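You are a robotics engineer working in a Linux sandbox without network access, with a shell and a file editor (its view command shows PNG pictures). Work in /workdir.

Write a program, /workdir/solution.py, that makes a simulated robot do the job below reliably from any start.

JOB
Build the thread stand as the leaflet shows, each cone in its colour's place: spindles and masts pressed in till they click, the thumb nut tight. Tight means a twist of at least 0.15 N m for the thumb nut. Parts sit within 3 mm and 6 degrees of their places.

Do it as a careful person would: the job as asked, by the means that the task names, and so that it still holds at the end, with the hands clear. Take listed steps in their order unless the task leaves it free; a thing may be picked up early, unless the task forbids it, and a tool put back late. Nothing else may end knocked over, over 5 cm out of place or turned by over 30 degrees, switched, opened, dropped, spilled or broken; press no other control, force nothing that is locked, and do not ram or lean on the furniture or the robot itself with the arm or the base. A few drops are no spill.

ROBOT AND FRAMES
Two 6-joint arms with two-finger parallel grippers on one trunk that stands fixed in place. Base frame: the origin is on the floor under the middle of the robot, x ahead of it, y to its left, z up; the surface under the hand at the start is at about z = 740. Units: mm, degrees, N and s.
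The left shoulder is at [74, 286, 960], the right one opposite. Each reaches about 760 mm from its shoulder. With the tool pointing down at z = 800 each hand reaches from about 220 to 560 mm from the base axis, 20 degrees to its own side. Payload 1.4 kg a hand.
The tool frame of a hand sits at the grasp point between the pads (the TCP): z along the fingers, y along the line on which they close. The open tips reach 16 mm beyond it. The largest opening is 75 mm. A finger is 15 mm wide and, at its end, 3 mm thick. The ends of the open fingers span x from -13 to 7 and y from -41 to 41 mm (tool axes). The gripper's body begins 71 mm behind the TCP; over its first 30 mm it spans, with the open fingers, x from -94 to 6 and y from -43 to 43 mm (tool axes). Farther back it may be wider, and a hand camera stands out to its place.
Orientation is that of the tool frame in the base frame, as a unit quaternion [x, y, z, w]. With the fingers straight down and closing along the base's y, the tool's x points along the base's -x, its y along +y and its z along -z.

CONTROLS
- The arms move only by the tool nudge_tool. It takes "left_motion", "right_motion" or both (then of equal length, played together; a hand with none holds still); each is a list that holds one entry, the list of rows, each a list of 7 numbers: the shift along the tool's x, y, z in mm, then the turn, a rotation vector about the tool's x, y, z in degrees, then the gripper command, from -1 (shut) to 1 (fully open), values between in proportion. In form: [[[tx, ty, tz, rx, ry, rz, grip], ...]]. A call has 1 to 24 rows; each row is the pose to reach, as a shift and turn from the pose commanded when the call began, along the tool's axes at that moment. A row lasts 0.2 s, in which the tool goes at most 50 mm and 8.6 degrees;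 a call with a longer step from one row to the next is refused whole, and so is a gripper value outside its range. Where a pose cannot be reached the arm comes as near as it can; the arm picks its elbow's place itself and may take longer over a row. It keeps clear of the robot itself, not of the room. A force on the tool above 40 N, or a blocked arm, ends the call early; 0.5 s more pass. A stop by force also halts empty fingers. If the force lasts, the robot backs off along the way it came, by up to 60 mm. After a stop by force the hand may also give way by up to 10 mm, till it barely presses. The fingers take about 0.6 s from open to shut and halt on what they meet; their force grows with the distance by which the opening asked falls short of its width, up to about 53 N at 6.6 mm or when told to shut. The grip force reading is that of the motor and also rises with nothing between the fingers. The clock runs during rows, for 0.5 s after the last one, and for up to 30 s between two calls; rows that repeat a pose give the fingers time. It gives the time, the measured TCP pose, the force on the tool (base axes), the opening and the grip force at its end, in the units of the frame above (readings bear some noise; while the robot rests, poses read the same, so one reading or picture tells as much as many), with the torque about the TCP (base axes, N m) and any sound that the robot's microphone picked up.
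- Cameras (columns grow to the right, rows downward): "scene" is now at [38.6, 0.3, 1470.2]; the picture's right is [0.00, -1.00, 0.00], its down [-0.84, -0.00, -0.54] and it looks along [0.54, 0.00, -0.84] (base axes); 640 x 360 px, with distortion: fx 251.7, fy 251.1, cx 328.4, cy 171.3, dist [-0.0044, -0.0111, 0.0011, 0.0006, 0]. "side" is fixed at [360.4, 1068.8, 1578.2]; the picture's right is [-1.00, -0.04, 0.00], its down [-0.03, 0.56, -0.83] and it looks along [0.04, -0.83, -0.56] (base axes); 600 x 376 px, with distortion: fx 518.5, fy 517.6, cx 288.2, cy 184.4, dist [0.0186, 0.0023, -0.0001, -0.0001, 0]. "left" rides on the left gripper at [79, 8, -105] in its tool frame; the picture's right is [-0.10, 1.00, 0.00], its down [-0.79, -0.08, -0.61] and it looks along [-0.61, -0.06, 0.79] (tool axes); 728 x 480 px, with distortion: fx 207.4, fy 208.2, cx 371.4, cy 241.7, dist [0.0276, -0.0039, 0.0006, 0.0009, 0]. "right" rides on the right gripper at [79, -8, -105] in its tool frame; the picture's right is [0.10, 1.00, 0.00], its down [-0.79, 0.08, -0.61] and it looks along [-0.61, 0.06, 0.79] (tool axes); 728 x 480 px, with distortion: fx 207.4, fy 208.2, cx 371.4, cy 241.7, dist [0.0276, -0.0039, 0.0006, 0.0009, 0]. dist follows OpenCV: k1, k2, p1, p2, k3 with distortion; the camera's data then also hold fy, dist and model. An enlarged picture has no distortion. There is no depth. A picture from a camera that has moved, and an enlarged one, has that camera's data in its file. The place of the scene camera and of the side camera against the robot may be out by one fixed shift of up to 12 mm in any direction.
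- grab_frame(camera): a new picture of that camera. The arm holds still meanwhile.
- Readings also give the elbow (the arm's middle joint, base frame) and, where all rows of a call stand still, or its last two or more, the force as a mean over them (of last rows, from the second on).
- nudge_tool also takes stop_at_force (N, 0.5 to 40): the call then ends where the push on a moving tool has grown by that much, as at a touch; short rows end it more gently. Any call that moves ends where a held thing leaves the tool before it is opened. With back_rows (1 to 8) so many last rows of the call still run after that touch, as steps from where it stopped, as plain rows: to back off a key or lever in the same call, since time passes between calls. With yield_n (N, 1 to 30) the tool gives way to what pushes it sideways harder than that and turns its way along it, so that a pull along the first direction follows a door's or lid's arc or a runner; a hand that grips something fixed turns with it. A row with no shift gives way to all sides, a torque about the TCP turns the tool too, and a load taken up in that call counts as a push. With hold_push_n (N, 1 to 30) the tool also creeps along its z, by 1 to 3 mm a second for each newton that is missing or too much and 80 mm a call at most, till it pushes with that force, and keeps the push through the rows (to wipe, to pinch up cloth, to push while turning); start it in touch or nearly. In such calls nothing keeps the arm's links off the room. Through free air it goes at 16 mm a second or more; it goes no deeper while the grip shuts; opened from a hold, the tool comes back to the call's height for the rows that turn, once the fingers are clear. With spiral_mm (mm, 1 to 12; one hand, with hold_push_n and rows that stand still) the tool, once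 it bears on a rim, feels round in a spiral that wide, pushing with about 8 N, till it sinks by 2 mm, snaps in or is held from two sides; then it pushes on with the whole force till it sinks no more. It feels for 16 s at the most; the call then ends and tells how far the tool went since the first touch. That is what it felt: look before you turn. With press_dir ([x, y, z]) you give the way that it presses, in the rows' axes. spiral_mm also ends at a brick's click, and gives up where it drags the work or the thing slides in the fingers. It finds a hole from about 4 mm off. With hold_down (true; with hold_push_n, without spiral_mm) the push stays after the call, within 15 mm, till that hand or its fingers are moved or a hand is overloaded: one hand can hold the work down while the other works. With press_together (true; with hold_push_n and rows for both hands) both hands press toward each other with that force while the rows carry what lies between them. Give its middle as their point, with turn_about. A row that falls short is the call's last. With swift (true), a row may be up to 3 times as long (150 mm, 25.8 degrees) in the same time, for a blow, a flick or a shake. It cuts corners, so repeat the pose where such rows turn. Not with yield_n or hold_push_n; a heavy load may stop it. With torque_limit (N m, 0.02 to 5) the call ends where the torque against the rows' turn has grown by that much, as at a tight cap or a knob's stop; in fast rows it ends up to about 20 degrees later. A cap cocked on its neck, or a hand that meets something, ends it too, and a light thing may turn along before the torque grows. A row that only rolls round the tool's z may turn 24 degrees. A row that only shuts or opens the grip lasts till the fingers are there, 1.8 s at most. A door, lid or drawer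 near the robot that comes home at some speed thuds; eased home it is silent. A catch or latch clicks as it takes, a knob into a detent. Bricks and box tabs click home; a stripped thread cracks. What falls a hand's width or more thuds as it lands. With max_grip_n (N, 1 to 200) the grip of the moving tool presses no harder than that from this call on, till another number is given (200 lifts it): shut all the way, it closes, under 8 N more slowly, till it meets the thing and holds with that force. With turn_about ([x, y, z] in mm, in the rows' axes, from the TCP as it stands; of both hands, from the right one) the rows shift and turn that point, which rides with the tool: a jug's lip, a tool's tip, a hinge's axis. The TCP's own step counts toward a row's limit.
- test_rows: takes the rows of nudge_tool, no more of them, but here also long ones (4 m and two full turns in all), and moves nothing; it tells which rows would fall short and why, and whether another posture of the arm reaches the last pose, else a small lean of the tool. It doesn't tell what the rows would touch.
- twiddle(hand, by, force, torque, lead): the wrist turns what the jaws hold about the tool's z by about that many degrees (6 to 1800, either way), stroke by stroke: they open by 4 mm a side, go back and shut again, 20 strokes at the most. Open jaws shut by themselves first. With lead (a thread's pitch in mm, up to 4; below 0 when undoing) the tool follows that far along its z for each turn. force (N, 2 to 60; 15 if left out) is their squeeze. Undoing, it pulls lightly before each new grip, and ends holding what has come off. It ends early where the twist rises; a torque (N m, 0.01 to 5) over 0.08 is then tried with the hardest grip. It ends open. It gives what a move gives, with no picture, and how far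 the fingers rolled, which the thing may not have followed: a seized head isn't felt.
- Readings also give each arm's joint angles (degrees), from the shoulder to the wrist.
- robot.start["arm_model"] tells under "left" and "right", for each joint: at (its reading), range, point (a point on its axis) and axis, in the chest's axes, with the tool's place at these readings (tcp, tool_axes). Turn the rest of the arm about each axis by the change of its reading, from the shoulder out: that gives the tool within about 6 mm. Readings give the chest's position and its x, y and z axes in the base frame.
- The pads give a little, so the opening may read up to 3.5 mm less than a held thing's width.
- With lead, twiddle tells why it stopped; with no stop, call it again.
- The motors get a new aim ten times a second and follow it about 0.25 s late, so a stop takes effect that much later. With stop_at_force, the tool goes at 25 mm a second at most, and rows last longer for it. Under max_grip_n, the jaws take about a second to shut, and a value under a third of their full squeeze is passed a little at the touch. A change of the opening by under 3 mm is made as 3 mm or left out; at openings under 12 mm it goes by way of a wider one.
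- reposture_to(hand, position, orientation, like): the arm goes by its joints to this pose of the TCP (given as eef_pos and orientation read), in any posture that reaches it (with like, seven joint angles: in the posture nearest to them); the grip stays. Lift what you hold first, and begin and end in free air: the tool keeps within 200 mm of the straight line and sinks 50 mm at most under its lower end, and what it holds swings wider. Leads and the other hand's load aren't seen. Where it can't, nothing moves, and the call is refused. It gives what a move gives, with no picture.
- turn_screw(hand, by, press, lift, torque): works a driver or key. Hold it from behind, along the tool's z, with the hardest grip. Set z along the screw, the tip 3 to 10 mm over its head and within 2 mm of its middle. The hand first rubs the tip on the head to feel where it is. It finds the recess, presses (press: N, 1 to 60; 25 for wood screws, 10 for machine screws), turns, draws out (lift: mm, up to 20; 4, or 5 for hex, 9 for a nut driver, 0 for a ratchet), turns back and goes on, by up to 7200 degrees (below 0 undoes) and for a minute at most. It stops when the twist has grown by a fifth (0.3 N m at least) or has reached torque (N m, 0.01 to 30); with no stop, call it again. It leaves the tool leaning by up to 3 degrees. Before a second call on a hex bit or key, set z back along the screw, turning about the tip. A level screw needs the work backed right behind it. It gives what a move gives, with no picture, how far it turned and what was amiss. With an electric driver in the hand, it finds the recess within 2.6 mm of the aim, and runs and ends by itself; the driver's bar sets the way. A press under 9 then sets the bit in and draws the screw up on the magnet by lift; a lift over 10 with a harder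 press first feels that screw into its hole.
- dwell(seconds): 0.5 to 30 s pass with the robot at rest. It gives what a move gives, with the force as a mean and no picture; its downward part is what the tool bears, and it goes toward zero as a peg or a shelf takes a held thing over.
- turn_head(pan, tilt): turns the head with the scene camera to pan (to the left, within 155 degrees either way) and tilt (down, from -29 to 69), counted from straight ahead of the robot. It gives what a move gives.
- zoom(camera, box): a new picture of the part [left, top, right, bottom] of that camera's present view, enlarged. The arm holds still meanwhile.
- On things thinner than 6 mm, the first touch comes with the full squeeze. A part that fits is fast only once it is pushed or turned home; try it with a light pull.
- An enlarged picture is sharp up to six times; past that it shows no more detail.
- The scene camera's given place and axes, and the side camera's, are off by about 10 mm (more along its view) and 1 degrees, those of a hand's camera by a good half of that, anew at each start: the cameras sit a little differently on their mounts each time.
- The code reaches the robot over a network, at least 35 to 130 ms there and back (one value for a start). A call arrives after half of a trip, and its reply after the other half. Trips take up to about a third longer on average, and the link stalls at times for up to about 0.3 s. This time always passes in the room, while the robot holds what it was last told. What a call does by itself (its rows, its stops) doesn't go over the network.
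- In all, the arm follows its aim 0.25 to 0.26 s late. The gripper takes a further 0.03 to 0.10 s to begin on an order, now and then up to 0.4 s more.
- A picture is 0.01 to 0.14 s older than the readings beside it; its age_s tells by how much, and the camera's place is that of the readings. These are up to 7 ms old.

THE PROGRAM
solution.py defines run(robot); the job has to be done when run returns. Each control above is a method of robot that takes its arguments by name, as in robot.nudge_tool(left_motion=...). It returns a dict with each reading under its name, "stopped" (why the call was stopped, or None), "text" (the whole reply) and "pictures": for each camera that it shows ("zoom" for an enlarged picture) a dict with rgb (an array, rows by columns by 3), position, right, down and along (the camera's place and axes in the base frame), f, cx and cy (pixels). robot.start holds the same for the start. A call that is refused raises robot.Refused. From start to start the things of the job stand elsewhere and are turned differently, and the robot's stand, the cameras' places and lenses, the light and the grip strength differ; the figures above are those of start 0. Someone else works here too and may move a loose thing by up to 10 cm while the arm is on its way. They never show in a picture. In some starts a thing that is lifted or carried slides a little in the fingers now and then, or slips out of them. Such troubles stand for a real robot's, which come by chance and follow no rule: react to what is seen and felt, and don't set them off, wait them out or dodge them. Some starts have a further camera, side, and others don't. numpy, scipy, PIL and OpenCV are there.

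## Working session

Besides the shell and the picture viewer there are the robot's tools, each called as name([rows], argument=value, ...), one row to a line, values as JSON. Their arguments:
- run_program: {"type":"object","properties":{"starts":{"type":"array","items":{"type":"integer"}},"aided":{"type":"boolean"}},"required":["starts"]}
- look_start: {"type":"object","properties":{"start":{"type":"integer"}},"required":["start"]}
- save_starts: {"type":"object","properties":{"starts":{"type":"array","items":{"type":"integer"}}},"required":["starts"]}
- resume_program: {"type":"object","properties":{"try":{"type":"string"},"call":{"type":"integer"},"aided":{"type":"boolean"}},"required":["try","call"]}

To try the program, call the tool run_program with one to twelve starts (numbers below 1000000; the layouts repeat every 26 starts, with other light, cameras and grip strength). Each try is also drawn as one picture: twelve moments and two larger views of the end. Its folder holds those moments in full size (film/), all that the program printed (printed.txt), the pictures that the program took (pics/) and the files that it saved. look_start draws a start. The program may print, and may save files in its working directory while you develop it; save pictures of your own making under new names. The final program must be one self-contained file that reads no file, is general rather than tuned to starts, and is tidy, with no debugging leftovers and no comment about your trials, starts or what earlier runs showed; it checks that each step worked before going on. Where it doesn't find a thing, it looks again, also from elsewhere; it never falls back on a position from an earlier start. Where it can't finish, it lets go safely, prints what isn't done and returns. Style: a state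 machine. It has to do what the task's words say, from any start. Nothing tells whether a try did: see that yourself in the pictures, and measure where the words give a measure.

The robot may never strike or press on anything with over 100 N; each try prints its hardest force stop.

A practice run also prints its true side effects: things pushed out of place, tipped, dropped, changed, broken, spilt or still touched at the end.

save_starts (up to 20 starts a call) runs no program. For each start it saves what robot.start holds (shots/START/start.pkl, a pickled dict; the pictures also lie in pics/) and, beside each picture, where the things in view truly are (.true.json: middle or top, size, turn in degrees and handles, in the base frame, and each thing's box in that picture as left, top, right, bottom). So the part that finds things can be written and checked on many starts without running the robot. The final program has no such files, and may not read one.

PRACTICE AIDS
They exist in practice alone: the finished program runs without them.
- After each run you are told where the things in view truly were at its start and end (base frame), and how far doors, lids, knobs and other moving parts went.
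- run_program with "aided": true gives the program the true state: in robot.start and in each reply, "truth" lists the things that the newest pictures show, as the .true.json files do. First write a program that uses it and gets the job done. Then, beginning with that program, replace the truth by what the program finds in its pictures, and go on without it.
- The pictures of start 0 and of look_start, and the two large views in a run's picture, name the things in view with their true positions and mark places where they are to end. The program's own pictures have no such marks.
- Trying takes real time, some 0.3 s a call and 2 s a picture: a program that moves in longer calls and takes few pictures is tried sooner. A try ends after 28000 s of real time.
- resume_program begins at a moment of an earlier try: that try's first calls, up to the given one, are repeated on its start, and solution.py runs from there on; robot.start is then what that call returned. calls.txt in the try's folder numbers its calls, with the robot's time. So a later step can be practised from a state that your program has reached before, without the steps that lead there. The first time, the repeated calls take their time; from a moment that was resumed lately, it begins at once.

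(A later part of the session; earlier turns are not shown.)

```bash
cd /workdir; cat src/30_vision.py src/40_kinematics.py
```

```text
# ---------------------------------------------------------------- seeing

PIXEL_ORIGIN = -0.5
EDGE_CONTRAST = 0.03
EDGE_NOISE = 2.0


def camera_pose(picture):
    u, _, vt = np.linalg.svd(np.array([picture['right'], picture['down'], picture['along']], float).T)
    return frame(u @ vt, picture['position'])


class View:
    """A picture, and the camera (a Body) that took it."""

    def __init__(self, picture, eye):
        self.eye = eye
        self.rgb = np.asarray(picture['rgb'])
        self.size = np.array(self.rgb.shape[1::-1])
        self.f = np.array([picture['f'], picture.get('fy', picture['f'])], float)
        self.c = np.array([picture['cx'], picture['cy']], float) + PIXEL_ORIGIN
        self.dist = np.array(picture.get('dist', np.zeros(5)), float)

    def tone(self):
        return cv2.GaussianBlur(np.log(self.rgb.astype(np.float32) + 25), (0, 0), 0.8)

    def project(self, points):
        """Pixels and depths of world points."""
        c = (np.asarray(points, float) - self.eye.at) @ self.eye.pose[:3, :3]
        xy = np.clip(c[..., :2] / np.maximum(c[..., 2:], 1.0), -2.6, 2.6)
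        if self.dist.any():
            k1, k2, p1, p2, k3 = self.dist
            x, y = xy[..., 0], xy[..., 1]
            r = np.minimum(x * x + y * y, 5.0)
            s = 1 + r * (k1 + r * (k2 + r * k3))
            xy = np.stack([x * s + 2 * p1 * x * y + p2 * (r + 2 * x * x),
                           y * s + 2 * p2 * x * y + p1 * (r + 2 * y * y)], -1)
        return xy * self.f + self.c, c[..., 2]

    def covers(self, points, border=3):
        uv, depth = self.project(points)
        return (depth > 15) & (uv > border).all(-1) & (uv < self.size - 1 - border).all(-1)

    def faces(self, body):
        """Whether some of the body may be in the picture."""
        uv, depth = self.project(body.middle)
        reach = body.shape.ball[1]
        outside = norm(uv - np.clip(uv, 0, self.size))
        return depth > -reach and (depth < 2 * reach or outside < 2 * reach * self.f[0] / depth)

    def on_level(self, uv, z):
        """Where the rays of these pixels meet the height z."""
        K = np.array([[self.f[0], 0, self.c[0]], [0, self.f[1], self.c[1]], [0, 0, 1]])
        xy = cv2.undistortPoints(np.asarray(uv, float).reshape(-1, 1, 2), K, self.dist)[:, 0]
        rays = np.c_[xy, np.ones(len(xy))] @ self.eye.pose[:3, :3].T
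        points = self.eye.at + rays * ((z - self.eye.at[2]) / np.minimum(rays[:, 2:], -1e-3))
        return points.reshape(np.shape(uv)[:-1] + (3,))

    def sample(self, image, uv):
        uv = np.asarray(uv, np.float32)
        return cv2.remap(image, uv[..., 0], uv[..., 1], cv2.INTER_LINEAR, borderMode=cv2.BORDER_REPLICATE)


def hidden(eye, points, bodies, margin):
    """Which points one of the bodies hides from an eye at this place."""
    covered = np.zeros(len(points), bool)
    rays = unit(points - eye)
    for body in bodies:
        way = body.middle - eye
        along = rays @ way
        near = (way @ way - np.maximum(along, 0) ** 2 < (body.shape.ball[1] + abs(margin)) ** 2) & ~covered
        if near.any():
            back = inv(body.pose)
            covered[near] = body.shape.hides(apply(back, eye), apply(back, points[near]), margin)
    return covered


class Trace:
    """The visible edge points of one body in one view, and the picture's contrast across them."""

    def __init__(self, view, body, others, spacing=5.0):
        self.view, self.body = view, body
        eye = apply(inv(body.pose), view.eye.at)
        local, steps, facing = body.shape.outline(eye)
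        points = apply(body.pose, local)
        index = np.flatnonzero(facing & view.covers(points))
        uv = view.project(points[index])[0]
        along = view.project(apply(body.pose, local[index] + steps[index]))[0] - uv
        run = np.floor(np.cumsum(norm(along, axis=1)) / spacing)
        keep = np.flatnonzero(np.diff(run, prepend=-1) > 0)
        keep = keep[~body.shape.hides(eye, local[index[keep]], -0.35)]
        keep = keep[~hidden(view.eye.at, points[index[keep]], [b for b in others if b is not body], -0.35)]
        self.index = index[keep]
        self.points, self.uv, self.along = points[self.index], uv[keep], unit(along[keep])
        self.across = self.along @ np.array([[0.0, 1], [-1, 0]])
        self.rate = np.stack([((view.project(self.points + d * 0.2)[0] - self.uv) * self.across).sum(1) / 0.2
                              for d in np.eye(3)], 1)

    def jacobian(self, mover):
        """Pixels across the edge for each millimetre and degree that the mover goes."""
        sign = int(self.body.rides(mover)) - int(self.view.eye.rides(mover))
        return sign * np.c_[self.rate, np.cross(self.points - mover.at, self.rate) * np.pi / 180]

    def contrast(self, reach):
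        """For each point, the step in tone at each pixel from -reach to reach across the edge."""
        offsets = np.arange(-reach - 1, reach + 2)
        grid = self.uv[:, None] + offsets[None, :, None] * self.across[:, None]
        lanes = [self.view.sample(self.view.tone, grid + k * self.along[:, None]) for k in (-2, 0, 2)]
        mean = sum(lanes) / 3
        across = norm(mean[:, 2:] - mean[:, :-2], axis=2) / 2
        along = norm(lanes[2] - lanes[0], axis=2)[:, 1:-1] / 4
        return np.maximum(across - along, 0)

    def ridges(self, reach):
        """Strength (0 to 1) of the edges found across each point, and their exact offsets."""
        g = self.contrast(reach + 1)
        before, here, after = g[:, :-2], g[:, 1:-1], g[:, 2:]
        peak = (here >= before) & (here > after)
        fine = 0.5 * (after - before) / np.maximum(2 * here - before - after, 1e-6)
        strength = here ** 2 / (here ** 2 + EDGE_CONTRAST ** 2)
        return np.where(peak, strength, 0), np.arange(-reach, reach + 1) + np.where(peak, fine, 0)

    def support(self, slack=1.5):
        """For each point, how clearly the picture has an edge there."""
        if not len(self.uv):
            return np.zeros(0)
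        strength, offsets = self.ridges(int(slack + 1))
        return (strength * (np.abs(offsets) <= slack)).max(1)


class Fit:
    """Moves bodies and cameras, as far as their covariances allow, till edges and pictures agree."""

    def __init__(self, pairs, free, scenery=None):
        self.pairs = pairs
        self.movers = list(free)
        self.offset = np.zeros(6 * len(self.movers))
        self.prior = block_diag(*free.values())
        self.cov = self.prior
        eyes = dict.fromkeys(view.eye for view, _ in pairs)
        self.scenery = {eye: scenery(eye) if scenery else [] for eye in eyes}

    def traces(self, spacing=5.0):
        traces = [Trace(view, body, self.scenery[view.eye], spacing) for view, body in self.pairs if view.faces(body)]
        return [t for t in traces if len(t.uv)]

    def jacobian(self, trace):
        return np.hstack([trace.jacobian(m) for m in self.movers])

    def move(self, step):
        self.offset = self.offset + step
        for k, mover in enumerate(self.movers):
            mover.pose = moved(mover.pose, step[6 * k:6 * k + 6])

    def search(self, movers=9, draws=1500):
        """Tries many poses of the first movers round the present ones and takes the best."""
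        traces = self.traces(9.0)
        if not traces:
            return self
        root = np.linalg.cholesky(self.prior)[:, :6 * movers]
        J = np.vstack([self.jacobian(t) for t in traces]) @ root
        doubt = norm(J, axis=1)
        reach = int(np.clip(3 * np.percentile(doubt, 90), 4, 90))
        ridges = np.vstack([t.ridges(reach)[0] for t in traces]).astype(np.float32)
        keep = np.flatnonzero(doubt < reach / 1.5)
        keep = keep[::len(keep) // 400 + 1]
        J, ridges, doubt = J[keep].astype(np.float32), ridges[keep], np.median(doubt)
        rows = np.arange(len(J)) * ridges.shape[1] + reach
        dice = np.random.default_rng(1)
        elite, width = np.zeros((1, J.shape[1]), np.float32), 1.3
        while True:
            blur = max(1.0, 0.3 * width * doubt)
            near = np.exp(-0.5 * (np.subtract.outer(*[np.arange(2 * reach + 1)] * 2) / blur) ** 2)
            field = np.minimum(ridges @ near.astype(np.float32), 1).ravel()
            noise = dice.standard_normal((draws, J.shape[1]), np.float32) * width
            tried = np.vstack([elite, elite[dice.integers(len(elite), size=draws)] + noise])
            cells = np.clip(np.rint(tried @ J.T), -reach, reach).astype(np.int32) + rows
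            score = field[cells].mean(1) - 0.002 * (tried ** 2).sum(1)
            elite = tried[np.argsort(-score)[:25]]
            width *= 0.55
            if width * doubt < 0.7:
                break
        self.move(root @ elite[0])
        return self

    def refine(self, gates=(4.0, 2.5, 1.5, 1.0)):
        information = inv(self.prior)
        for gate in gates:
            traces = self.traces()
            if not traces:
                break
            J = np.vstack([self.jacobian(t) for t in traces])
            found = [t.ridges(int(2 * gate + 2)) for t in traces]
            strength, offsets = (np.vstack(x) for x in zip(*found))
            rows, away, step = np.arange(len(J)), self.offset, np.zeros(len(self.prior))
            for _ in range(4):
                weight = strength * np.exp(-0.5 * ((offsets - (J @ step)[:, None]) / gate) ** 2)
                best = weight.argmax(1)
                w = weight[rows, best] / EDGE_NOISE ** 2
                self.cov = inv(information + J.T @ (J * w[:, None]))
                step = self.cov @ (J.T @ (w * offsets[rows, best]) - information @ away)
            self.move(step)
        return self

    def support(self, body=None):
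        """The share of a body's visible edges that the pictures confirm, and how many were tested."""
        found = [t.support() for t in self.traces() if body in (None, t.body)]
        found = np.concatenate(found or [np.zeros(0)])
        return (float(found.mean()) if len(found) else 0.0), len(found)

    def outcome(self, mover):
        """How far the mover has gone, and the covariance of its pose now."""
        k = 6 * self.movers.index(mover)
        return self.offset[k:k + 6], self.cov[k:k + 6, k:k + 6]
# ---------------------------------------------------------------- the arm's geometry

ROOT = np.array([60.0, 300.0, 960.0])
SHOULDER, UPPER_ARM, FOREARM, WRIST = 20.0, 264.0, np.array([245.0, 0, 60.0]), 74.0
TOOL = np.array([44.0, 0, 166.3])
STRAIGHT_ELBOW = np.degrees(np.arctan2(FOREARM[2], FOREARM[0]))
LOWEST = np.array([-100.0, -60, STRAIGHT_ELBOW + 8, -86, 8, -116])
HIGHEST = np.array([100.0, 110, 165, 86, 172, 116])
STIFFNESS = np.array([80.0, 80, 80, 12, 10, 10]) * np.pi / 180
FRICTION_LAG = np.array([0.12, 0.35, 0.15, 0.25, 0.15, 0.15])


def skeleton(side, q):
    """The tool's pose, and a point and the axis of each joint, for joint angles q."""
    q = np.asarray(q, float)
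    R1 = about(2, -side * q[..., 0])
    R2 = R1 @ about(1, q[..., 1])
    R3 = R2 @ about(1, q[..., 2] - 90)
    R4 = R3 @ about(1, q[..., 3] - 90)
    R5 = R4 @ about(0, side * (q[..., 4] - 90))
    R6 = R5 @ about(2, side * q[..., 5]) * (-1, 1, -1)
    root = np.broadcast_to(ROOT * (1, side, 1), R1.shape[:-1])
    shoulder = root + R1[..., 0] * SHOULDER
    elbow = shoulder + R2[..., 2] * UPPER_ARM
    knuckle = elbow + R3 @ FOREARM
    wrist = knuckle - R4[..., 2] * WRIST
    points = np.stack([root, shoulder, elbow, knuckle, wrist, wrist], -2)
    axes = np.stack([-side * R1[..., 2], *[R1[..., 1]] * 3, side * R4[..., 0], side * R5[..., 2]], -2)
    return frame(R6, wrist + R6 @ TOOL), points, axes


def forward(side, q):
    return skeleton(side, q)[0]


def inverse(side, pose):
    """Joint angles for tool poses; not a number where a pose is out of reach."""
    R = pose[..., :3, :3]
    wrist = pose[..., :3, 3] - R @ TOOL - ROOT * (1, side, 1)
    azimuth = bearing(wrist)
    R = about(2, -azimuth) @ R
    q5 = side * np.degrees(np.arcsin(np.clip(R[..., 1, 2], -1, 1)))
    lean = np.arctan2(-R[..., 0, 2], -R[..., 2, 2])
    out = norm(wrist[..., :2], axis=-1) - SHOULDER + WRIST * np.sin(lean)
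    up = wrist[..., 2] + WRIST * np.cos(lean)
    fore = norm(FOREARM)
    cosine = (out ** 2 + up ** 2 - UPPER_ARM ** 2 - fore ** 2) / (2 * UPPER_ARM * fore)
    bend = np.arccos(np.where(np.abs(cosine) <= 1, cosine, np.nan))
    q2 = np.degrees(np.arctan2(out, up) - np.arctan2(fore * np.sin(bend), UPPER_ARM + fore * np.cos(bend)))
    q3 = np.degrees(bend) + STRAIGHT_ELBOW
    q4 = np.degrees(lean) + 180 - q2 - q3
    R = about(0, -side * q5) @ about(1, -np.degrees(lean)) @ R
    q6 = side * bearing(-R[..., 0])
    return np.stack([-side * azimuth, q2, q3, q4, q5 + 90, q6], -1)


def slack(q):
    """Degrees left to the nearest joint limit; below zero where q is not feasible."""
    return np.nan_to_num(np.minimum(q - LOWEST, HIGHEST - q).min(-1), nan=-99.0)


def jacobian(side, q, point):
    """Millimetres (of the point) and degrees in world axes for each degree of each joint."""
    _, points, axes = skeleton(side, q)
    return np.vstack([np.cross(axes, point - points).T * np.pi / 180, axes.T])


class Calibration:
    """Learns from the hand camera's pictures where it truly is for given joint readings."""

    STAND, ZERO, GAIN, SAG, LOCAL, MOUNT = (slice(k, k + 6) for k in range(0, 36, 6))
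    PRIOR = np.array([11, 11, 4, 0.4, 0.9, 0.9, 0.6, 1.5, 1.5, 3, 3, 3, 0.15, 0.25, 0.2, 0.2, 0.35, 0.1,
                      0.01, 0.1, 0.1, 0.3, 0.1, 0.05, 0.06, 0.08, 0.08, 0.12, 0.12, 0.12, 4, 4, 4, 0.45, 0.45, 0.45])
    NOISE = spread(0.05, 0.01)
    MEMORY = 60.0

    def __init__(self, side, mount, q):
        self.side = side
        self.nominal = mount
        self.values = np.zeros(len(self.PRIOR))
        self.cov = np.diag(self.PRIOR ** 2)
        self.last = q

    def stand(self, values):
        root = frame(p=ROOT * (1, self.side, 1))
        return moved(root, values[self.STAND]) @ inv(root)

    def mount(self, values=None):
        return moved(self.nominal, (self.values if values is None else values)[self.MOUNT])

    def error(self, q, values):
        """True less read joint angles."""
        tool, points, axes = skeleton(self.side, q)
        lever = apply(tool, (-40, 0, -110))[..., None, :] - points
        weight = (np.cross(lever, (0, 0, -0.011)) * axes).sum(-1)
        return (values[self.ZERO] + values[self.LOCAL] + values[self.SAG] * weight
                + values[self.GAIN] * np.radians(q - np.array([0, 30, 80, 40, 90, 0])))

    def tool(self, q, values=None):
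        values = self.values if values is None else values
        return self.stand(values) @ forward(self.side, q + self.error(q, values))

    def camera(self, q, values=None):
        return self.tool(q, values) @ self.mount(values)

    def joints(self, q):
        return apply(self.stand(self.values), skeleton(self.side, q + self.error(q, self.values))[1])

    def jacobian(self, q, point):
        return jacobian(self.side, q + self.error(q, self.values), apply(inv(self.stand(self.values)), point))

    def solve(self, pose):
        """The joint readings at which the tool truly has this pose."""
        true = inverse(self.side, inv(self.stand(self.values)) @ pose)
        q = true - self.error(true - self.values[self.ZERO], self.values)
        return np.where(slack(true)[..., None] > -2, q, np.nan)

    def slope(self, q):
        nudges = self.values + np.eye(len(self.values)) * 0.05
        return change(self.camera(q), np.array([self.camera(q, v) for v in nudges])).T / 0.05

    def expect(self, q):
        """How the camera's pose depends on the values; what was learnt locally fades with the way gone since."""
        keep = np.ones(len(self.values))
        keep[self.LOCAL] = np.exp(-(norm(q - self.last) + 1) / self.MEMORY)
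        self.values = self.values * keep
        self.cov = self.cov * np.outer(keep, keep) + np.diag(self.PRIOR ** 2 * (1 - keep ** 2))
        self.last = q
        return self.slope(q)

    def doubt(self, H):
        return H @ self.cov @ H.T + self.NOISE

    def learn(self, H, step, posterior):
        prior = self.doubt(H)
        gain = self.cov @ H.T @ inv(prior)
        self.values = self.values + gain @ step
        self.cov = self.cov - gain @ (prior - posterior) @ gain.T
```

```bash
cd /workdir; cat src/45_robot.py src/50_world.py
```

```text
# ---------------------------------------------------------------- the robot

OPEN = 75.0


def finger_balls():
    """Centres and radii of balls that fill a finger whose inner face is y = 0."""
    balls = []
    for z, back, thick in ((14.4, -6, 2.4), (10, -9, 3), (5, -13.5, 4), (0, -18, 5), (-6, -23.5, 6), (-13, -30, 7),
                           (-21, -37, 10), (-30, -45, 14), (-41, -56, 19), (-56, -70, 24)):
        r = thick / 2
        count = int(np.ceil((6.3 - back - thick) / max(thick, 5))) + 1
        balls += [(x, r, z, r) for x in np.linspace(back + r, 6.3 - r, count)]
    return np.array(balls)


def palm_balls():
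    x, y, z = grid(np.linspace(-89, 1, 8), np.linspace(-38, 38, 7), (-72, -84, -96))
    shell = (z == -72) | (x == 1) | (np.abs(y) == 38)
    motor = [(-44, 0, z, 34) for z in (-120, -150, -180)]
    stick = [(x, 0, -112, 8) for x in (15, 30, 45, 60)]
    return np.vstack([np.c_[x, y, z, np.full(len(x), 6.0)][shell], motor, stick])


FINGER_BALLS, PALM_BALLS = finger_balls(), palm_balls()


class Link:
    """Passes calls to the robot and its readings on to the arms."""

    def __init__(self, robot):
        self.robot = robot
        self.reading = robot.start
        self.heard = []
        self.arms = [Arm(self, 'left', 1), Arm(self, 'right', -1)]

    def call(self, control, **arguments):
        try:
            reply = getattr(self.robot, control)(**arguments)
        except self.robot.Refused as refusal:
            raise Setback(f'{control} was refused: {refusal}') from None
        dev_call(self, control, arguments, reply)  #DEV
        self.heard += [line for line in reply['text'].splitlines() if line.startswith('heard')]
        if 'left_eef_pos' in reply:
            self.reading = reply
            for arm in self.arms:
                arm.update()
        return reply


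class Camera:
    def __init__(self, link, name, eye, picture):
        self.link, self.name, self.eye = link, name, eye
        self.field = View(picture, eye)

    def whole(self):
        return View(self.link.call('grab_frame', camera=self.name)['pictures'][self.name], self.eye)

    def zoom(self, middle, half):
        middle = np.clip(middle, half, self.field.size - half)
        box = [float(v) for v in (*(middle - half), *(middle + half))]
        return self.link.call('zoom', camera=self.name, box=box)['pictures']['zoom']

    def window(self, points, border):
        """The corners of the picture's part that holds these points and so many millimetres round them."""
        uv, depth = self.field.project(points)
        border = border * self.field.f[0] / max(depth.min(), 50)
        return np.clip([uv.min(0) - border, uv.max(0) + border], 0, self.field.size)

    def closeup(self, points, border=0.0):
        low, high = self.window(points, border)
        share = np.clip(((high - low) / self.field.size).max(), 1 / 6, 1)
        return self.whole() if share > 0.84 else View(self.zoom((low + high) / 2, self.field.size / 2 * share), self.eye)

    def mosaic(self, points, focal=1300.0):
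        """One sharp picture of all these points, put together from enlarged ones."""
        low, high = self.window(points, 0)
        power = focal / self.field.f[0]
        half = self.field.size / power / 2
        counts = np.ceil((high - low) / (2 * half - 4)).astype(int)
        centre = (self.field.c - low - 2) * power
        size = tuple(int(v) for v in (high - low - 4) * power)
        total = np.zeros((size[1], size[0], 4), np.float32)
        for middle in np.transpose(grid(*[np.linspace(a, b, n) for a, b, n in zip(low + half, high - half, counts)])):
            tile = View(self.zoom(middle, half), self.eye)
            fade = np.outer(*[np.minimum(np.arange(n) + 1, n - np.arange(n)).clip(0, 40) for n in tile.size[::-1]])
            scale = focal / tile.f[0]
            place = np.c_[np.eye(2) * scale, centre + PIXEL_ORIGIN - scale * tile.c]
            total += cv2.warpAffine(np.float32(np.dstack([tile.rgb * fade[..., None], fade])), place, size)
        rgb = np.uint8(total[..., :3] / np.maximum(total[..., 3:], 1e-3) + 0.5)
        return View(dict(rgb=rgb, f=focal, cx=centre[0], cy=centre[1]), self.eye)


class Arm:
    """One arm: its readings, its true pose as far as known, and its motions."""

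    def __init__(self, link, name, side):
        self.link, self.name, self.side = link, name, side
        self.q = self.joints()
        picture = link.reading['pictures'][name]
        self.model = Calibration(side, inv(self.read_pose()) @ camera_pose(picture), self.q)
        self.order = self.q.copy()
        self.adrift = True
        self.droop = np.zeros(6)
        self.rubbing = np.zeros(6)
        self.grip = 1.0
        self.load = None
        self.way_out = None
        self.eye = Body('lens', np.eye(4))
        self.tool = Body('palm', np.eye(4), self.eye)
        self.fingers = [Body(kind, np.eye(4), self.tool) for kind in ('finger', 'thumb')]
        self.camera = Camera(link, name, self.eye, picture)
        self.update()

    def read(self, what):
        return np.array(self.link.reading[f'{self.name}_{what}'], float)

    def read_pose(self):
        return frame(Rotation.from_quat(self.read('orientation')).as_matrix(), self.read('eef_pos'))

    def joints(self):
        """The joint angles, made finer by the other readings."""
        q = self.read('joint angles')[[0, 1, 3, 4, 5, 6]]
        tool, points, _ = skeleton(self.side, q)
        elbow = jacobian(self.side, q, points[2])[:3] * (1, 1, 0, 0, 0, 0)
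        J = np.vstack([np.eye(6), jacobian(self.side, q, tool[:3, 3]), elbow])
        misfit = np.r_[np.zeros(6), change(tool, self.read_pose()), self.read('elbow') - points[2]]
        noise = np.repeat([0.03, 0.1, 0.05, 0.1], [6, 3, 3, 3])
        return q + np.linalg.lstsq(J / noise[:, None], misfit / noise, rcond=None)[0]

    def update(self):
        self.q = self.joints()
        self.gap = float(self.read('finger_gap'))
        self.eye.pose = self.model.camera(self.q)
        self.tool.local = inv(self.model.mount())
        for finger, side in zip(self.fingers, (1, -1)):
            finger.local = shift(y=side * self.gap / 2)

    @property
    def root(self):
        return self.model.joints(self.q)[0]

    @property
    def bodies(self):
        return [self.eye, self.tool, *self.fingers]

    def limbs(self):
        """The arm's links as bodies."""
        points = self.model.joints(self.q)
        cube = np.array(list(itertools.product((-38, 38), repeat=3)))
        return [Body('limb', np.eye(4), shape=Shape().solid(np.vstack([a + cube, b + cube])))
                for a, b in zip(points[1:4], points[2:5])]

    def hand_balls(self, gap):
        """Balls (centre and radius, tool axes) that fill the hand at this opening."""
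        finger = FINGER_BALLS + (0, gap / 2, 0, 0)
        lens = np.r_[apply(self.model.mount(), (0, 0, -8)), 19]
        return np.vstack([finger, finger * (1, -1, 1, 1), PALM_BALLS, lens])

    def balls(self, q, gap, carried=None):
        """World balls of arm, hand and load (points in tool axes) for each of the postures q."""
        hand = self.hand_balls(gap)
        if carried is not None:
            hand = np.vstack([hand, np.c_[carried, np.zeros(len(carried))]])
        joints = self.model.joints(q)
        limb = [joints[:, k] + (joints[:, k + 1] - joints[:, k]) * t
                for k, count in ((2, 6), (3, 2)) for t in np.linspace(0, 1, count)]
        centres = np.concatenate([apply(self.model.tool(q), hand[:, :3]), np.stack(limb, 1)], 1)
        return centres, np.r_[hand[:, 3], np.full(len(limb), 42.0)]

    def play(self, orders, **options):
        """Sends joint orders, one for each row; steps too long for a row are divided."""
        orders = np.vstack([self.order, orders])
        tools = forward(self.side, orders)
        steps = change(tools[:-1], tools[1:])
        parts = np.maximum(norm(steps[:, :3], axis=1) / 42, norm(steps[:, 3:], axis=1) / 7.8).astype(int) + 1
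        orders = np.vstack([np.linspace(a, b, n + 1)[1:] for a, b, n in zip(orders, orders[1:], parts)])
        for first in range(0, len(orders), 24):
            rows = orders[first:first + 24]
            steps = inv(forward(self.side, self.order)) @ forward(self.side, rows)
            steps = np.c_[steps[:, :3, 3], rotvec(steps[:, :3, :3]), np.full(len(rows), self.grip)]
            reply = self.link.call('nudge_tool', **{f'{self.name}_motion': [steps.tolist()]}, **options)
            self.order = rows[-1].copy()
            if reply['stopped'] or 'out of reach' in reply['text']:
                self.order = self.q + self.droop
                self.adrift = True
                raise Setback(f'the {self.name} arm was stopped: {reply["stopped"] or "out of reach"}')

    def anchor(self):
        """In free air, makes sure that the robot's commanded pose is the one that the rows count from."""
        self.order = np.clip(self.q, LOWEST, HIGHEST)
        pose = forward(self.side, self.order)
        self.link.call('reposture_to', hand=self.name, position=pose[:3, 3].tolist(),
                       orientation=Rotation.from_matrix(pose[:3, :3]).as_quat().tolist(),
                       like=np.insert(self.order, 2, 0).tolist())
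        self.droop = np.zeros(6)
        self.adrift = False

    def paced(self, waypoints, pace):
        """Postures along the waypoints, a row apart at this pace (mm a row), with a gentle start and end."""
        dense = [waypoints[:1]]
        for a, b in zip(waypoints, waypoints[1:]):
            dense.append(np.linspace(a, b, int(np.abs(b - a).max()) + 2)[1:])
        dense = np.vstack(dense)
        tools = forward(self.side, dense)
        step = change(tools[:-1], tools[1:])
        effort = np.max([norm(step[:, :3], axis=1), 5.2 * norm(step[:, 3:], axis=1),
                         4.5 * np.abs(np.diff(dense, axis=0)).max(1)], axis=0)
        way = np.r_[0, np.cumsum(effort + 1e-9)] / pace
        count = int(way[-1]) + 3
        stride = np.minimum(1, np.minimum(np.arange(1, count + 1), np.arange(count, 0, -1)) / 2)
        marks = np.cumsum(stride) / stride.sum() * way[-1]
        return np.stack([np.interp(marks, way, column) for column in dense.T], 1)

    def drive(self, path, strain=0.0):
        """Goes through these postures, a row each, making up for the joints' droop and friction."""
        if slack(path).min() < -3:
            raise Setback(f'the {self.name} arm cannot reach')
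        lags = []
        for step in np.diff(np.vstack([self.q, path]), axis=0):
            self.rubbing = np.clip(self.rubbing + step / 0.15, -1, 1)
            lags.append(FRICTION_LAG * self.rubbing)
        orders = path + self.droop + np.array(lags) + strain
        self.play(np.vstack([orders, orders[-1:]]))

    def follow(self, waypoints, pace=38.0, free=True):
        """Goes along the waypoints; in free air, what it falls short by is learnt as droop."""
        start = self.q
        self.drive(self.paced(np.vstack([start, waypoints]), pace))
        if free:
            trust = np.clip(0.4 + np.abs(waypoints[-1] - start).max() / 40, 0, 0.8)
            J = self.model.jacobian(self.q, self.tool.at) * np.repeat([1, 3], 3)[:, None]
            short = np.linalg.solve(J.T @ J + 0.4 * np.eye(6), J.T @ J @ (waypoints[-1] - self.q))
            self.droop = self.droop + trust * short
            self.droop /= max(1.0, np.abs(self.droop).max() / 1.5)

    def line(self, pose, start=None):
        """Postures that take the tool straight to this pose."""
        start = self.tool.pose if start is None else start
        d = change(start, pose)
        return self.model.solve(between(start, pose, int(max(norm(d[:3]) / 8, norm(d[3:]) / 3)) + 1))

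    def glide(self, pose, pace=12.0, free=True):
        path = self.line(pose)
        if slack(path).min() < -3:
            raise Setback(f'the {self.name} arm cannot reach')
        self.follow(path, pace, free)

    def miss(self, pose, point):
        """How far a point that rides with the tool is from where this tool pose would put it."""
        return apply(pose @ inv(self.tool.pose), point) - point

    def settle(self, pose, point=None, within=1.0, tries=4):
        """Corrects the tool's pose till the point, as it rides with the tool, is near enough to its place."""
        local = np.zeros(3) if point is None else apply(inv(self.tool.pose), point)
        for _ in range(tries):
            if norm(self.miss(pose, apply(self.tool.pose, local)) * (1, 1, 0.6)) < within:
                return True
            self.glide(pose)
        return norm(self.miss(pose, apply(self.tool.pose, local)) * (1, 1, 0.6)) < within

    def set_gap(self, width):
        """The fingers go to this opening with the next motion."""
        self.grip = float(np.clip(2 * width / OPEN - 1, -1, 1))

    def open(self, width=OPEN):
        self.set_gap(width)
        self.play(np.array([self.order] * 2))

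    def shut(self, force):
        self.grip = -1.0
        self.play(np.array([self.order] * 3), max_grip_n=force)

    def strain(self, q, force, point, torque=(0, 0, 0)):
        """How far the orders must lie beyond posture q for the joints' springs to put this load on the work."""
        J = self.model.jacobian(q, point)
        return (np.asarray(force, float) @ J[:3] * 0.18 / np.pi + np.asarray(torque, float) @ J[3:]) / STIFFNESS

    def lean(self, q, force, point, torque=(0, 0, 0)):
        """From posture q, loads the work with a force (N, at the point) and a torque (N m)."""
        orders = self.paced(np.array([self.order, q + self.droop + self.strain(q, force, point, torque)]), 10.0)
        self.play(np.vstack([orders, orders[-1:]]))

    def relax(self):
        """Takes the load off whatever the hand touches."""
        self.lean(self.q, np.zeros(3), self.tool.at)

    def withdraw(self):
        """Leaves the narrow place that the hand is in."""
        if self.way_out is not None:
            pose, self.way_out = self.way_out, None
            path = self.line(pose)
            if (slack(path) > -3).any():
                self.follow(path[slack(path) > -3], 8.0 if self.load else 16.0, free=not self.load)
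# ---------------------------------------------------------------- the scene as far as it is known

BASE_STILL = spread((0.4, 0.4, 0.01), (0.01, 0.01, 0.15))
BASE_PUSHED = spread((2.5, 2.5, 0.01), (0.01, 0.01, 1.5))
PART_PLAY = spread((1.0, 1.0, 0.5), (0.7, 0.7, 1.0))


class World:
    def __init__(self, link):
        self.link = link
        self.arms = link.arms
        self.room = [Body('table', shift(z=TABLE_TOP)), Body('trunk', np.eye(4))]
        self.head = self.mat = self.base = None
        self.fixtures = []
        self.leaflet = None
        self.parts = []
        self.clutter = []
        self.phantoms = []
        self.base_play = BASE_PUSHED
        self.dice = np.random.default_rng(0)

    def other(self, arm):
        return self.arms[arm is self.arms[0]]

    def things(self):
        return [b for b in (self.mat, self.base, self.leaflet, *self.fixtures, *self.parts, *self.clutter) if b]

    def scenery(self, eye):
        """What may hide something from this eye."""
        bodies = [b for b in self.things() if b.kind != 'clutter']
        for arm in self.arms:
            bodies += [b for b in arm.bodies if b is not eye]
            if arm.eye is not eye:
                bodies += arm.limbs()
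        return bodies

    def obstacles(self, arm, but=()):
        other = self.other(arm)
        bodies = [*self.room, *self.things(), *other.bodies, *other.limbs()]
        return [b for b in bodies if b not in but and not b.rides(arm.eye)]

    def fitted(self):
        return [p for p in self.parts if p.seat]

    def loose(self, name=None):
        return [p for p in self.parts if p.parent is None and name in (None, p.name)]

    def missing(self, name):
        return sum(n == name for step in LEAFLET for n, _ in step) - sum(p.name == name for p in self.parts)

    def landmarks(self):
        return [b for b in (self.mat, self.base, *self.fixtures, *self.fitted()) if b]

    def fit(self, views, bodies, free):
        pairs = [(v, b) for v in views for b in bodies]
        return Fit(pairs, free, self.scenery)

    def locate(self, views):
        """Finds the hand cameras that took these views, and the base, by the landmarks in them."""
        arms = [a for a in self.arms if any(v.eye is a.eye for v in views)]
        slopes = [a.model.expect(a.q) for a in arms]
        for arm in arms:
            arm.update()
        free = {a.eye: a.model.doubt(H) for a, H in zip(arms, slopes)}
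        loose = {p: p.local for p in self.fitted() if not KINDS[p.kind].snaps and any(v.faces(p) for v in views)}
        fit = self.fit(views, self.landmarks(), {**free, self.base: self.base_play, **dict.fromkeys(loose, PART_PLAY)})
        fit.search(movers=len(free) + 1).refine()
        support, count = fit.support()
        dev_fit('locate', fit)  #DEV
        good = support > 0.45 and count > 20
        if good:
            for arm, H in zip(arms, slopes):
                arm.model.learn(H, *fit.outcome(arm.eye))
            if fit.support(self.base)[1] > 60:
                self.base_play = BASE_STILL
        else:
            fit.move(-fit.offset)
        for part, local in loose.items():
            part.local = local
        for arm in arms:
            arm.update()
        return good

    def gauge(self, views, part, doubt, least=0.5):
        """Corrects a part's pose by these views; tells how well they show it, or zero if not well enough."""
        before, found = part.local, []
        for phase in (0, 11, 22, -11) if part.kind == 'holder' else (0,):
            part.local = before @ spin(phase)
            fit = self.fit(views, [part], {part: doubt}).search().refine()
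            support, count = fit.support()
            found.append((support * (count >= 12), part.local))
        support, pose = max(found, key=lambda entry: entry[0])
        part.local = pose  #DEV
        dev_fit(part.kind, fit)  #DEV
        part.local = pose if support >= least else before
        return support if support >= least else 0.0

    def off_mat(self, points):
        """How far points lie beyond the mat's nearest edge, and the way out over that edge."""
        local = apply(inv(self.mat.pose), points)[..., :2]
        beyond = np.abs(local) - MAT_HALF
        outward = np.sign(local) * (beyond == beyond.max(-1, keepdims=True))
        return beyond.max(-1), outward @ self.mat.pose[:3, :2].T

    def grounded(self, shape, pose):
        """The pose, raised or lowered till the shape rests on the table, the mat or the base's plate."""
        points = apply(pose, np.vstack([shape.tips, shape.beads]))
        floor = np.where(self.off_mat(points)[0] < -1, MAT_TOP, TABLE_TOP)
        if self.base and shape is not self.base.shape:
            x, y, _ = apply(inv(self.base.pose), points).T
            floor[(np.abs(x - 25) < 62) & (np.abs(y) < 127)] = self.base.at[2] + PLATE_TOP
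        return moved(pose, EZ * (floor - points[:, 2]).max())

    def room_at(self, arm, q, gap=None, carried=None, but=()):
        """The arm's clearance in each of the postures q."""
        if carried is None and arm.load:
            carried = apply(inv(arm.tool.pose) @ arm.load.pose, arm.load.shape.beads)
        return clearance(*arm.balls(np.atleast_2d(q), arm.gap if gap is None else gap, carried),
                         self.obstacles(arm, but))

    def route(self, arm, goal, margin=14.0):
        """Waypoints that lead to the goal posture clear of everything, or None."""
        ends = np.array([arm.q, goal])
        spare = np.minimum(self.room_at(arm, ends) - 1.5, margin)

        def passable(a, b):
            path = np.linspace(a, b, int(np.abs(b - a).max() / 1.5) + 2)
            near = norm(path[:, None] - ends, axis=2)
            return (self.room_at(arm, path) > np.minimum((spare + 0.6 * near).min(1), margin)).all()

        if passable(*ends):
            return ends[1:]
        share = np.clip(self.dice.uniform(-0.5, 1.5, (90, 1)), 0, 1)
        detour = self.dice.uniform((-12, -50, -25, -25, -20, -20), (12, 0, 40, 25, 20, 20), (90, 6))
        vias = ends[0] + share * (ends[1] - ends[0]) + detour * self.dice.uniform(0.15, 1, (90, 1))
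        vias = vias[slack(vias) > 2]
        nodes = np.vstack([ends, vias[self.room_at(arm, vias) > margin + 5]])
        cost = norm((nodes[:, None] - nodes) * (1, 1, 1, 0.6, 0.5, 0.3), axis=2) + 10
        cost[0, 1] = cost[1, 0] = np.inf
        proven = set()
        for _ in range(150):
            length, before = dijkstra(cost, indices=1, return_predecessors=True)
            if not np.isfinite(length[0]):
                break
            chain = [0]
            while chain[-1] != 1:
                chain.append(before[chain[-1]])
            for leg in zip(chain, chain[1:]):
                if leg not in proven and not passable(*nodes[list(leg)]):
                    cost[leg] = cost[leg[::-1]] = np.inf
                    break
                proven.add(leg)
            else:
                return nodes[chain[1:]]
        return None

    def travel(self, arm, goal):
        waypoints = self.route(arm, goal) if slack(goal) > -3 else None
        if waypoints is None:
            raise Setback(f'no free way for the {arm.name} arm')
        arm.follow(waypoints, 26.0 if arm.load else 38.0)
        if arm.adrift:
            arm.anchor()
            arm.follow([goal])

    def make_way(self, arm, tools):
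        """Parks the other arm if it is too near to these tool poses."""
        other = self.other(arm)
        q = arm.model.solve(np.array(tools))
        if slack(q).min() < -3:
            raise Setback(f'the {arm.name} arm cannot reach')
        if clearance(*arm.balls(q, OPEN), [*other.bodies, *other.limbs()]).min() < 25 or self.route(arm, q[0]) is None:
            self.park(other)

    def park(self, arm):
        goal = inverse(arm.side, frame(aimed(40 * arm.side, 65), (270, 500 * arm.side, 1030)))
        if np.abs(goal - arm.q).max() > 4:
            self.travel(arm, goal)

    def lookouts(self, arm, points, across=None, dips=(5, 55), distances=(140, 300), count=2500):
        """Postures from which the arm's camera sees the points, the best first; if asked, from across a direction."""
        centre, draw = points.mean(0), self.dice.uniform
        towards = bearing(centre - arm.root) + draw(-85, 85, count)
        dip, distance = draw(*dips, count), draw(*distances, count)
        R = aimed(towards + draw(-35, 35, count), draw(15, 85, count), draw(-45, 45, count) * draw(0, 2, count))
        eyes = centre - aimed(towards, dip)[:, :, 2] * distance[:, None]
        q = np.vstack([arm.q, arm.model.solve(frame(R, eyes - R @ arm.model.mount()[:3, 3]))])
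        q = q[(slack(q) > 4) | (np.arange(len(q)) == 0)]
        cameras = arm.model.camera(q)
        local = apply(inv(cameras), points)
        framed = (np.abs(local[..., :2]) < local[..., 2:] * (1.3, 0.9)).all((1, 2))
        sight = centre - cameras[:, :3, 3]
        framed &= angle(sight, EZ) - 90 > dips[0] - 15
        cost = norm(sight, axis=1) / 150 + np.sqrt(norm(q - arm.q, axis=1)) / 12 + angle(sight, cameras[:, :3, 2]) / 60
        if across is not None:
            cost += 4 * (unit(sight) @ unit(across)) ** 2 + 2 * unit(sight)[:, 2] ** 2
        others = [b for b in self.scenery(arm.eye) if not b.rides(arm.eye)]
        own = [b for b in self.scenery(arm.eye) if b.rides(arm.eye)]
        for k in np.flatnonzero(framed)[np.argsort(cost[framed])][:250]:
            back = arm.eye.pose @ inv(cameras[k])
            lost = hidden(cameras[k, :3, 3], points, others, -0.3) | hidden(arm.eye.at, apply(back, points), own, 4)
            if lost.mean() < 0.26 and self.room_at(arm, q[k])[0] > 24:
                yield q[k]

    def watch(self, arm, points, **wishes):
        """Takes the arm to a lookout on the points; tells whether there is one."""
        for q in itertools.islice(self.lookouts(arm, points, **wishes), 3):
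            if np.array_equal(q, arm.q):
                return True
            if self.route(arm, q) is not None:
                self.travel(arm, q)
                return True
        return False
```

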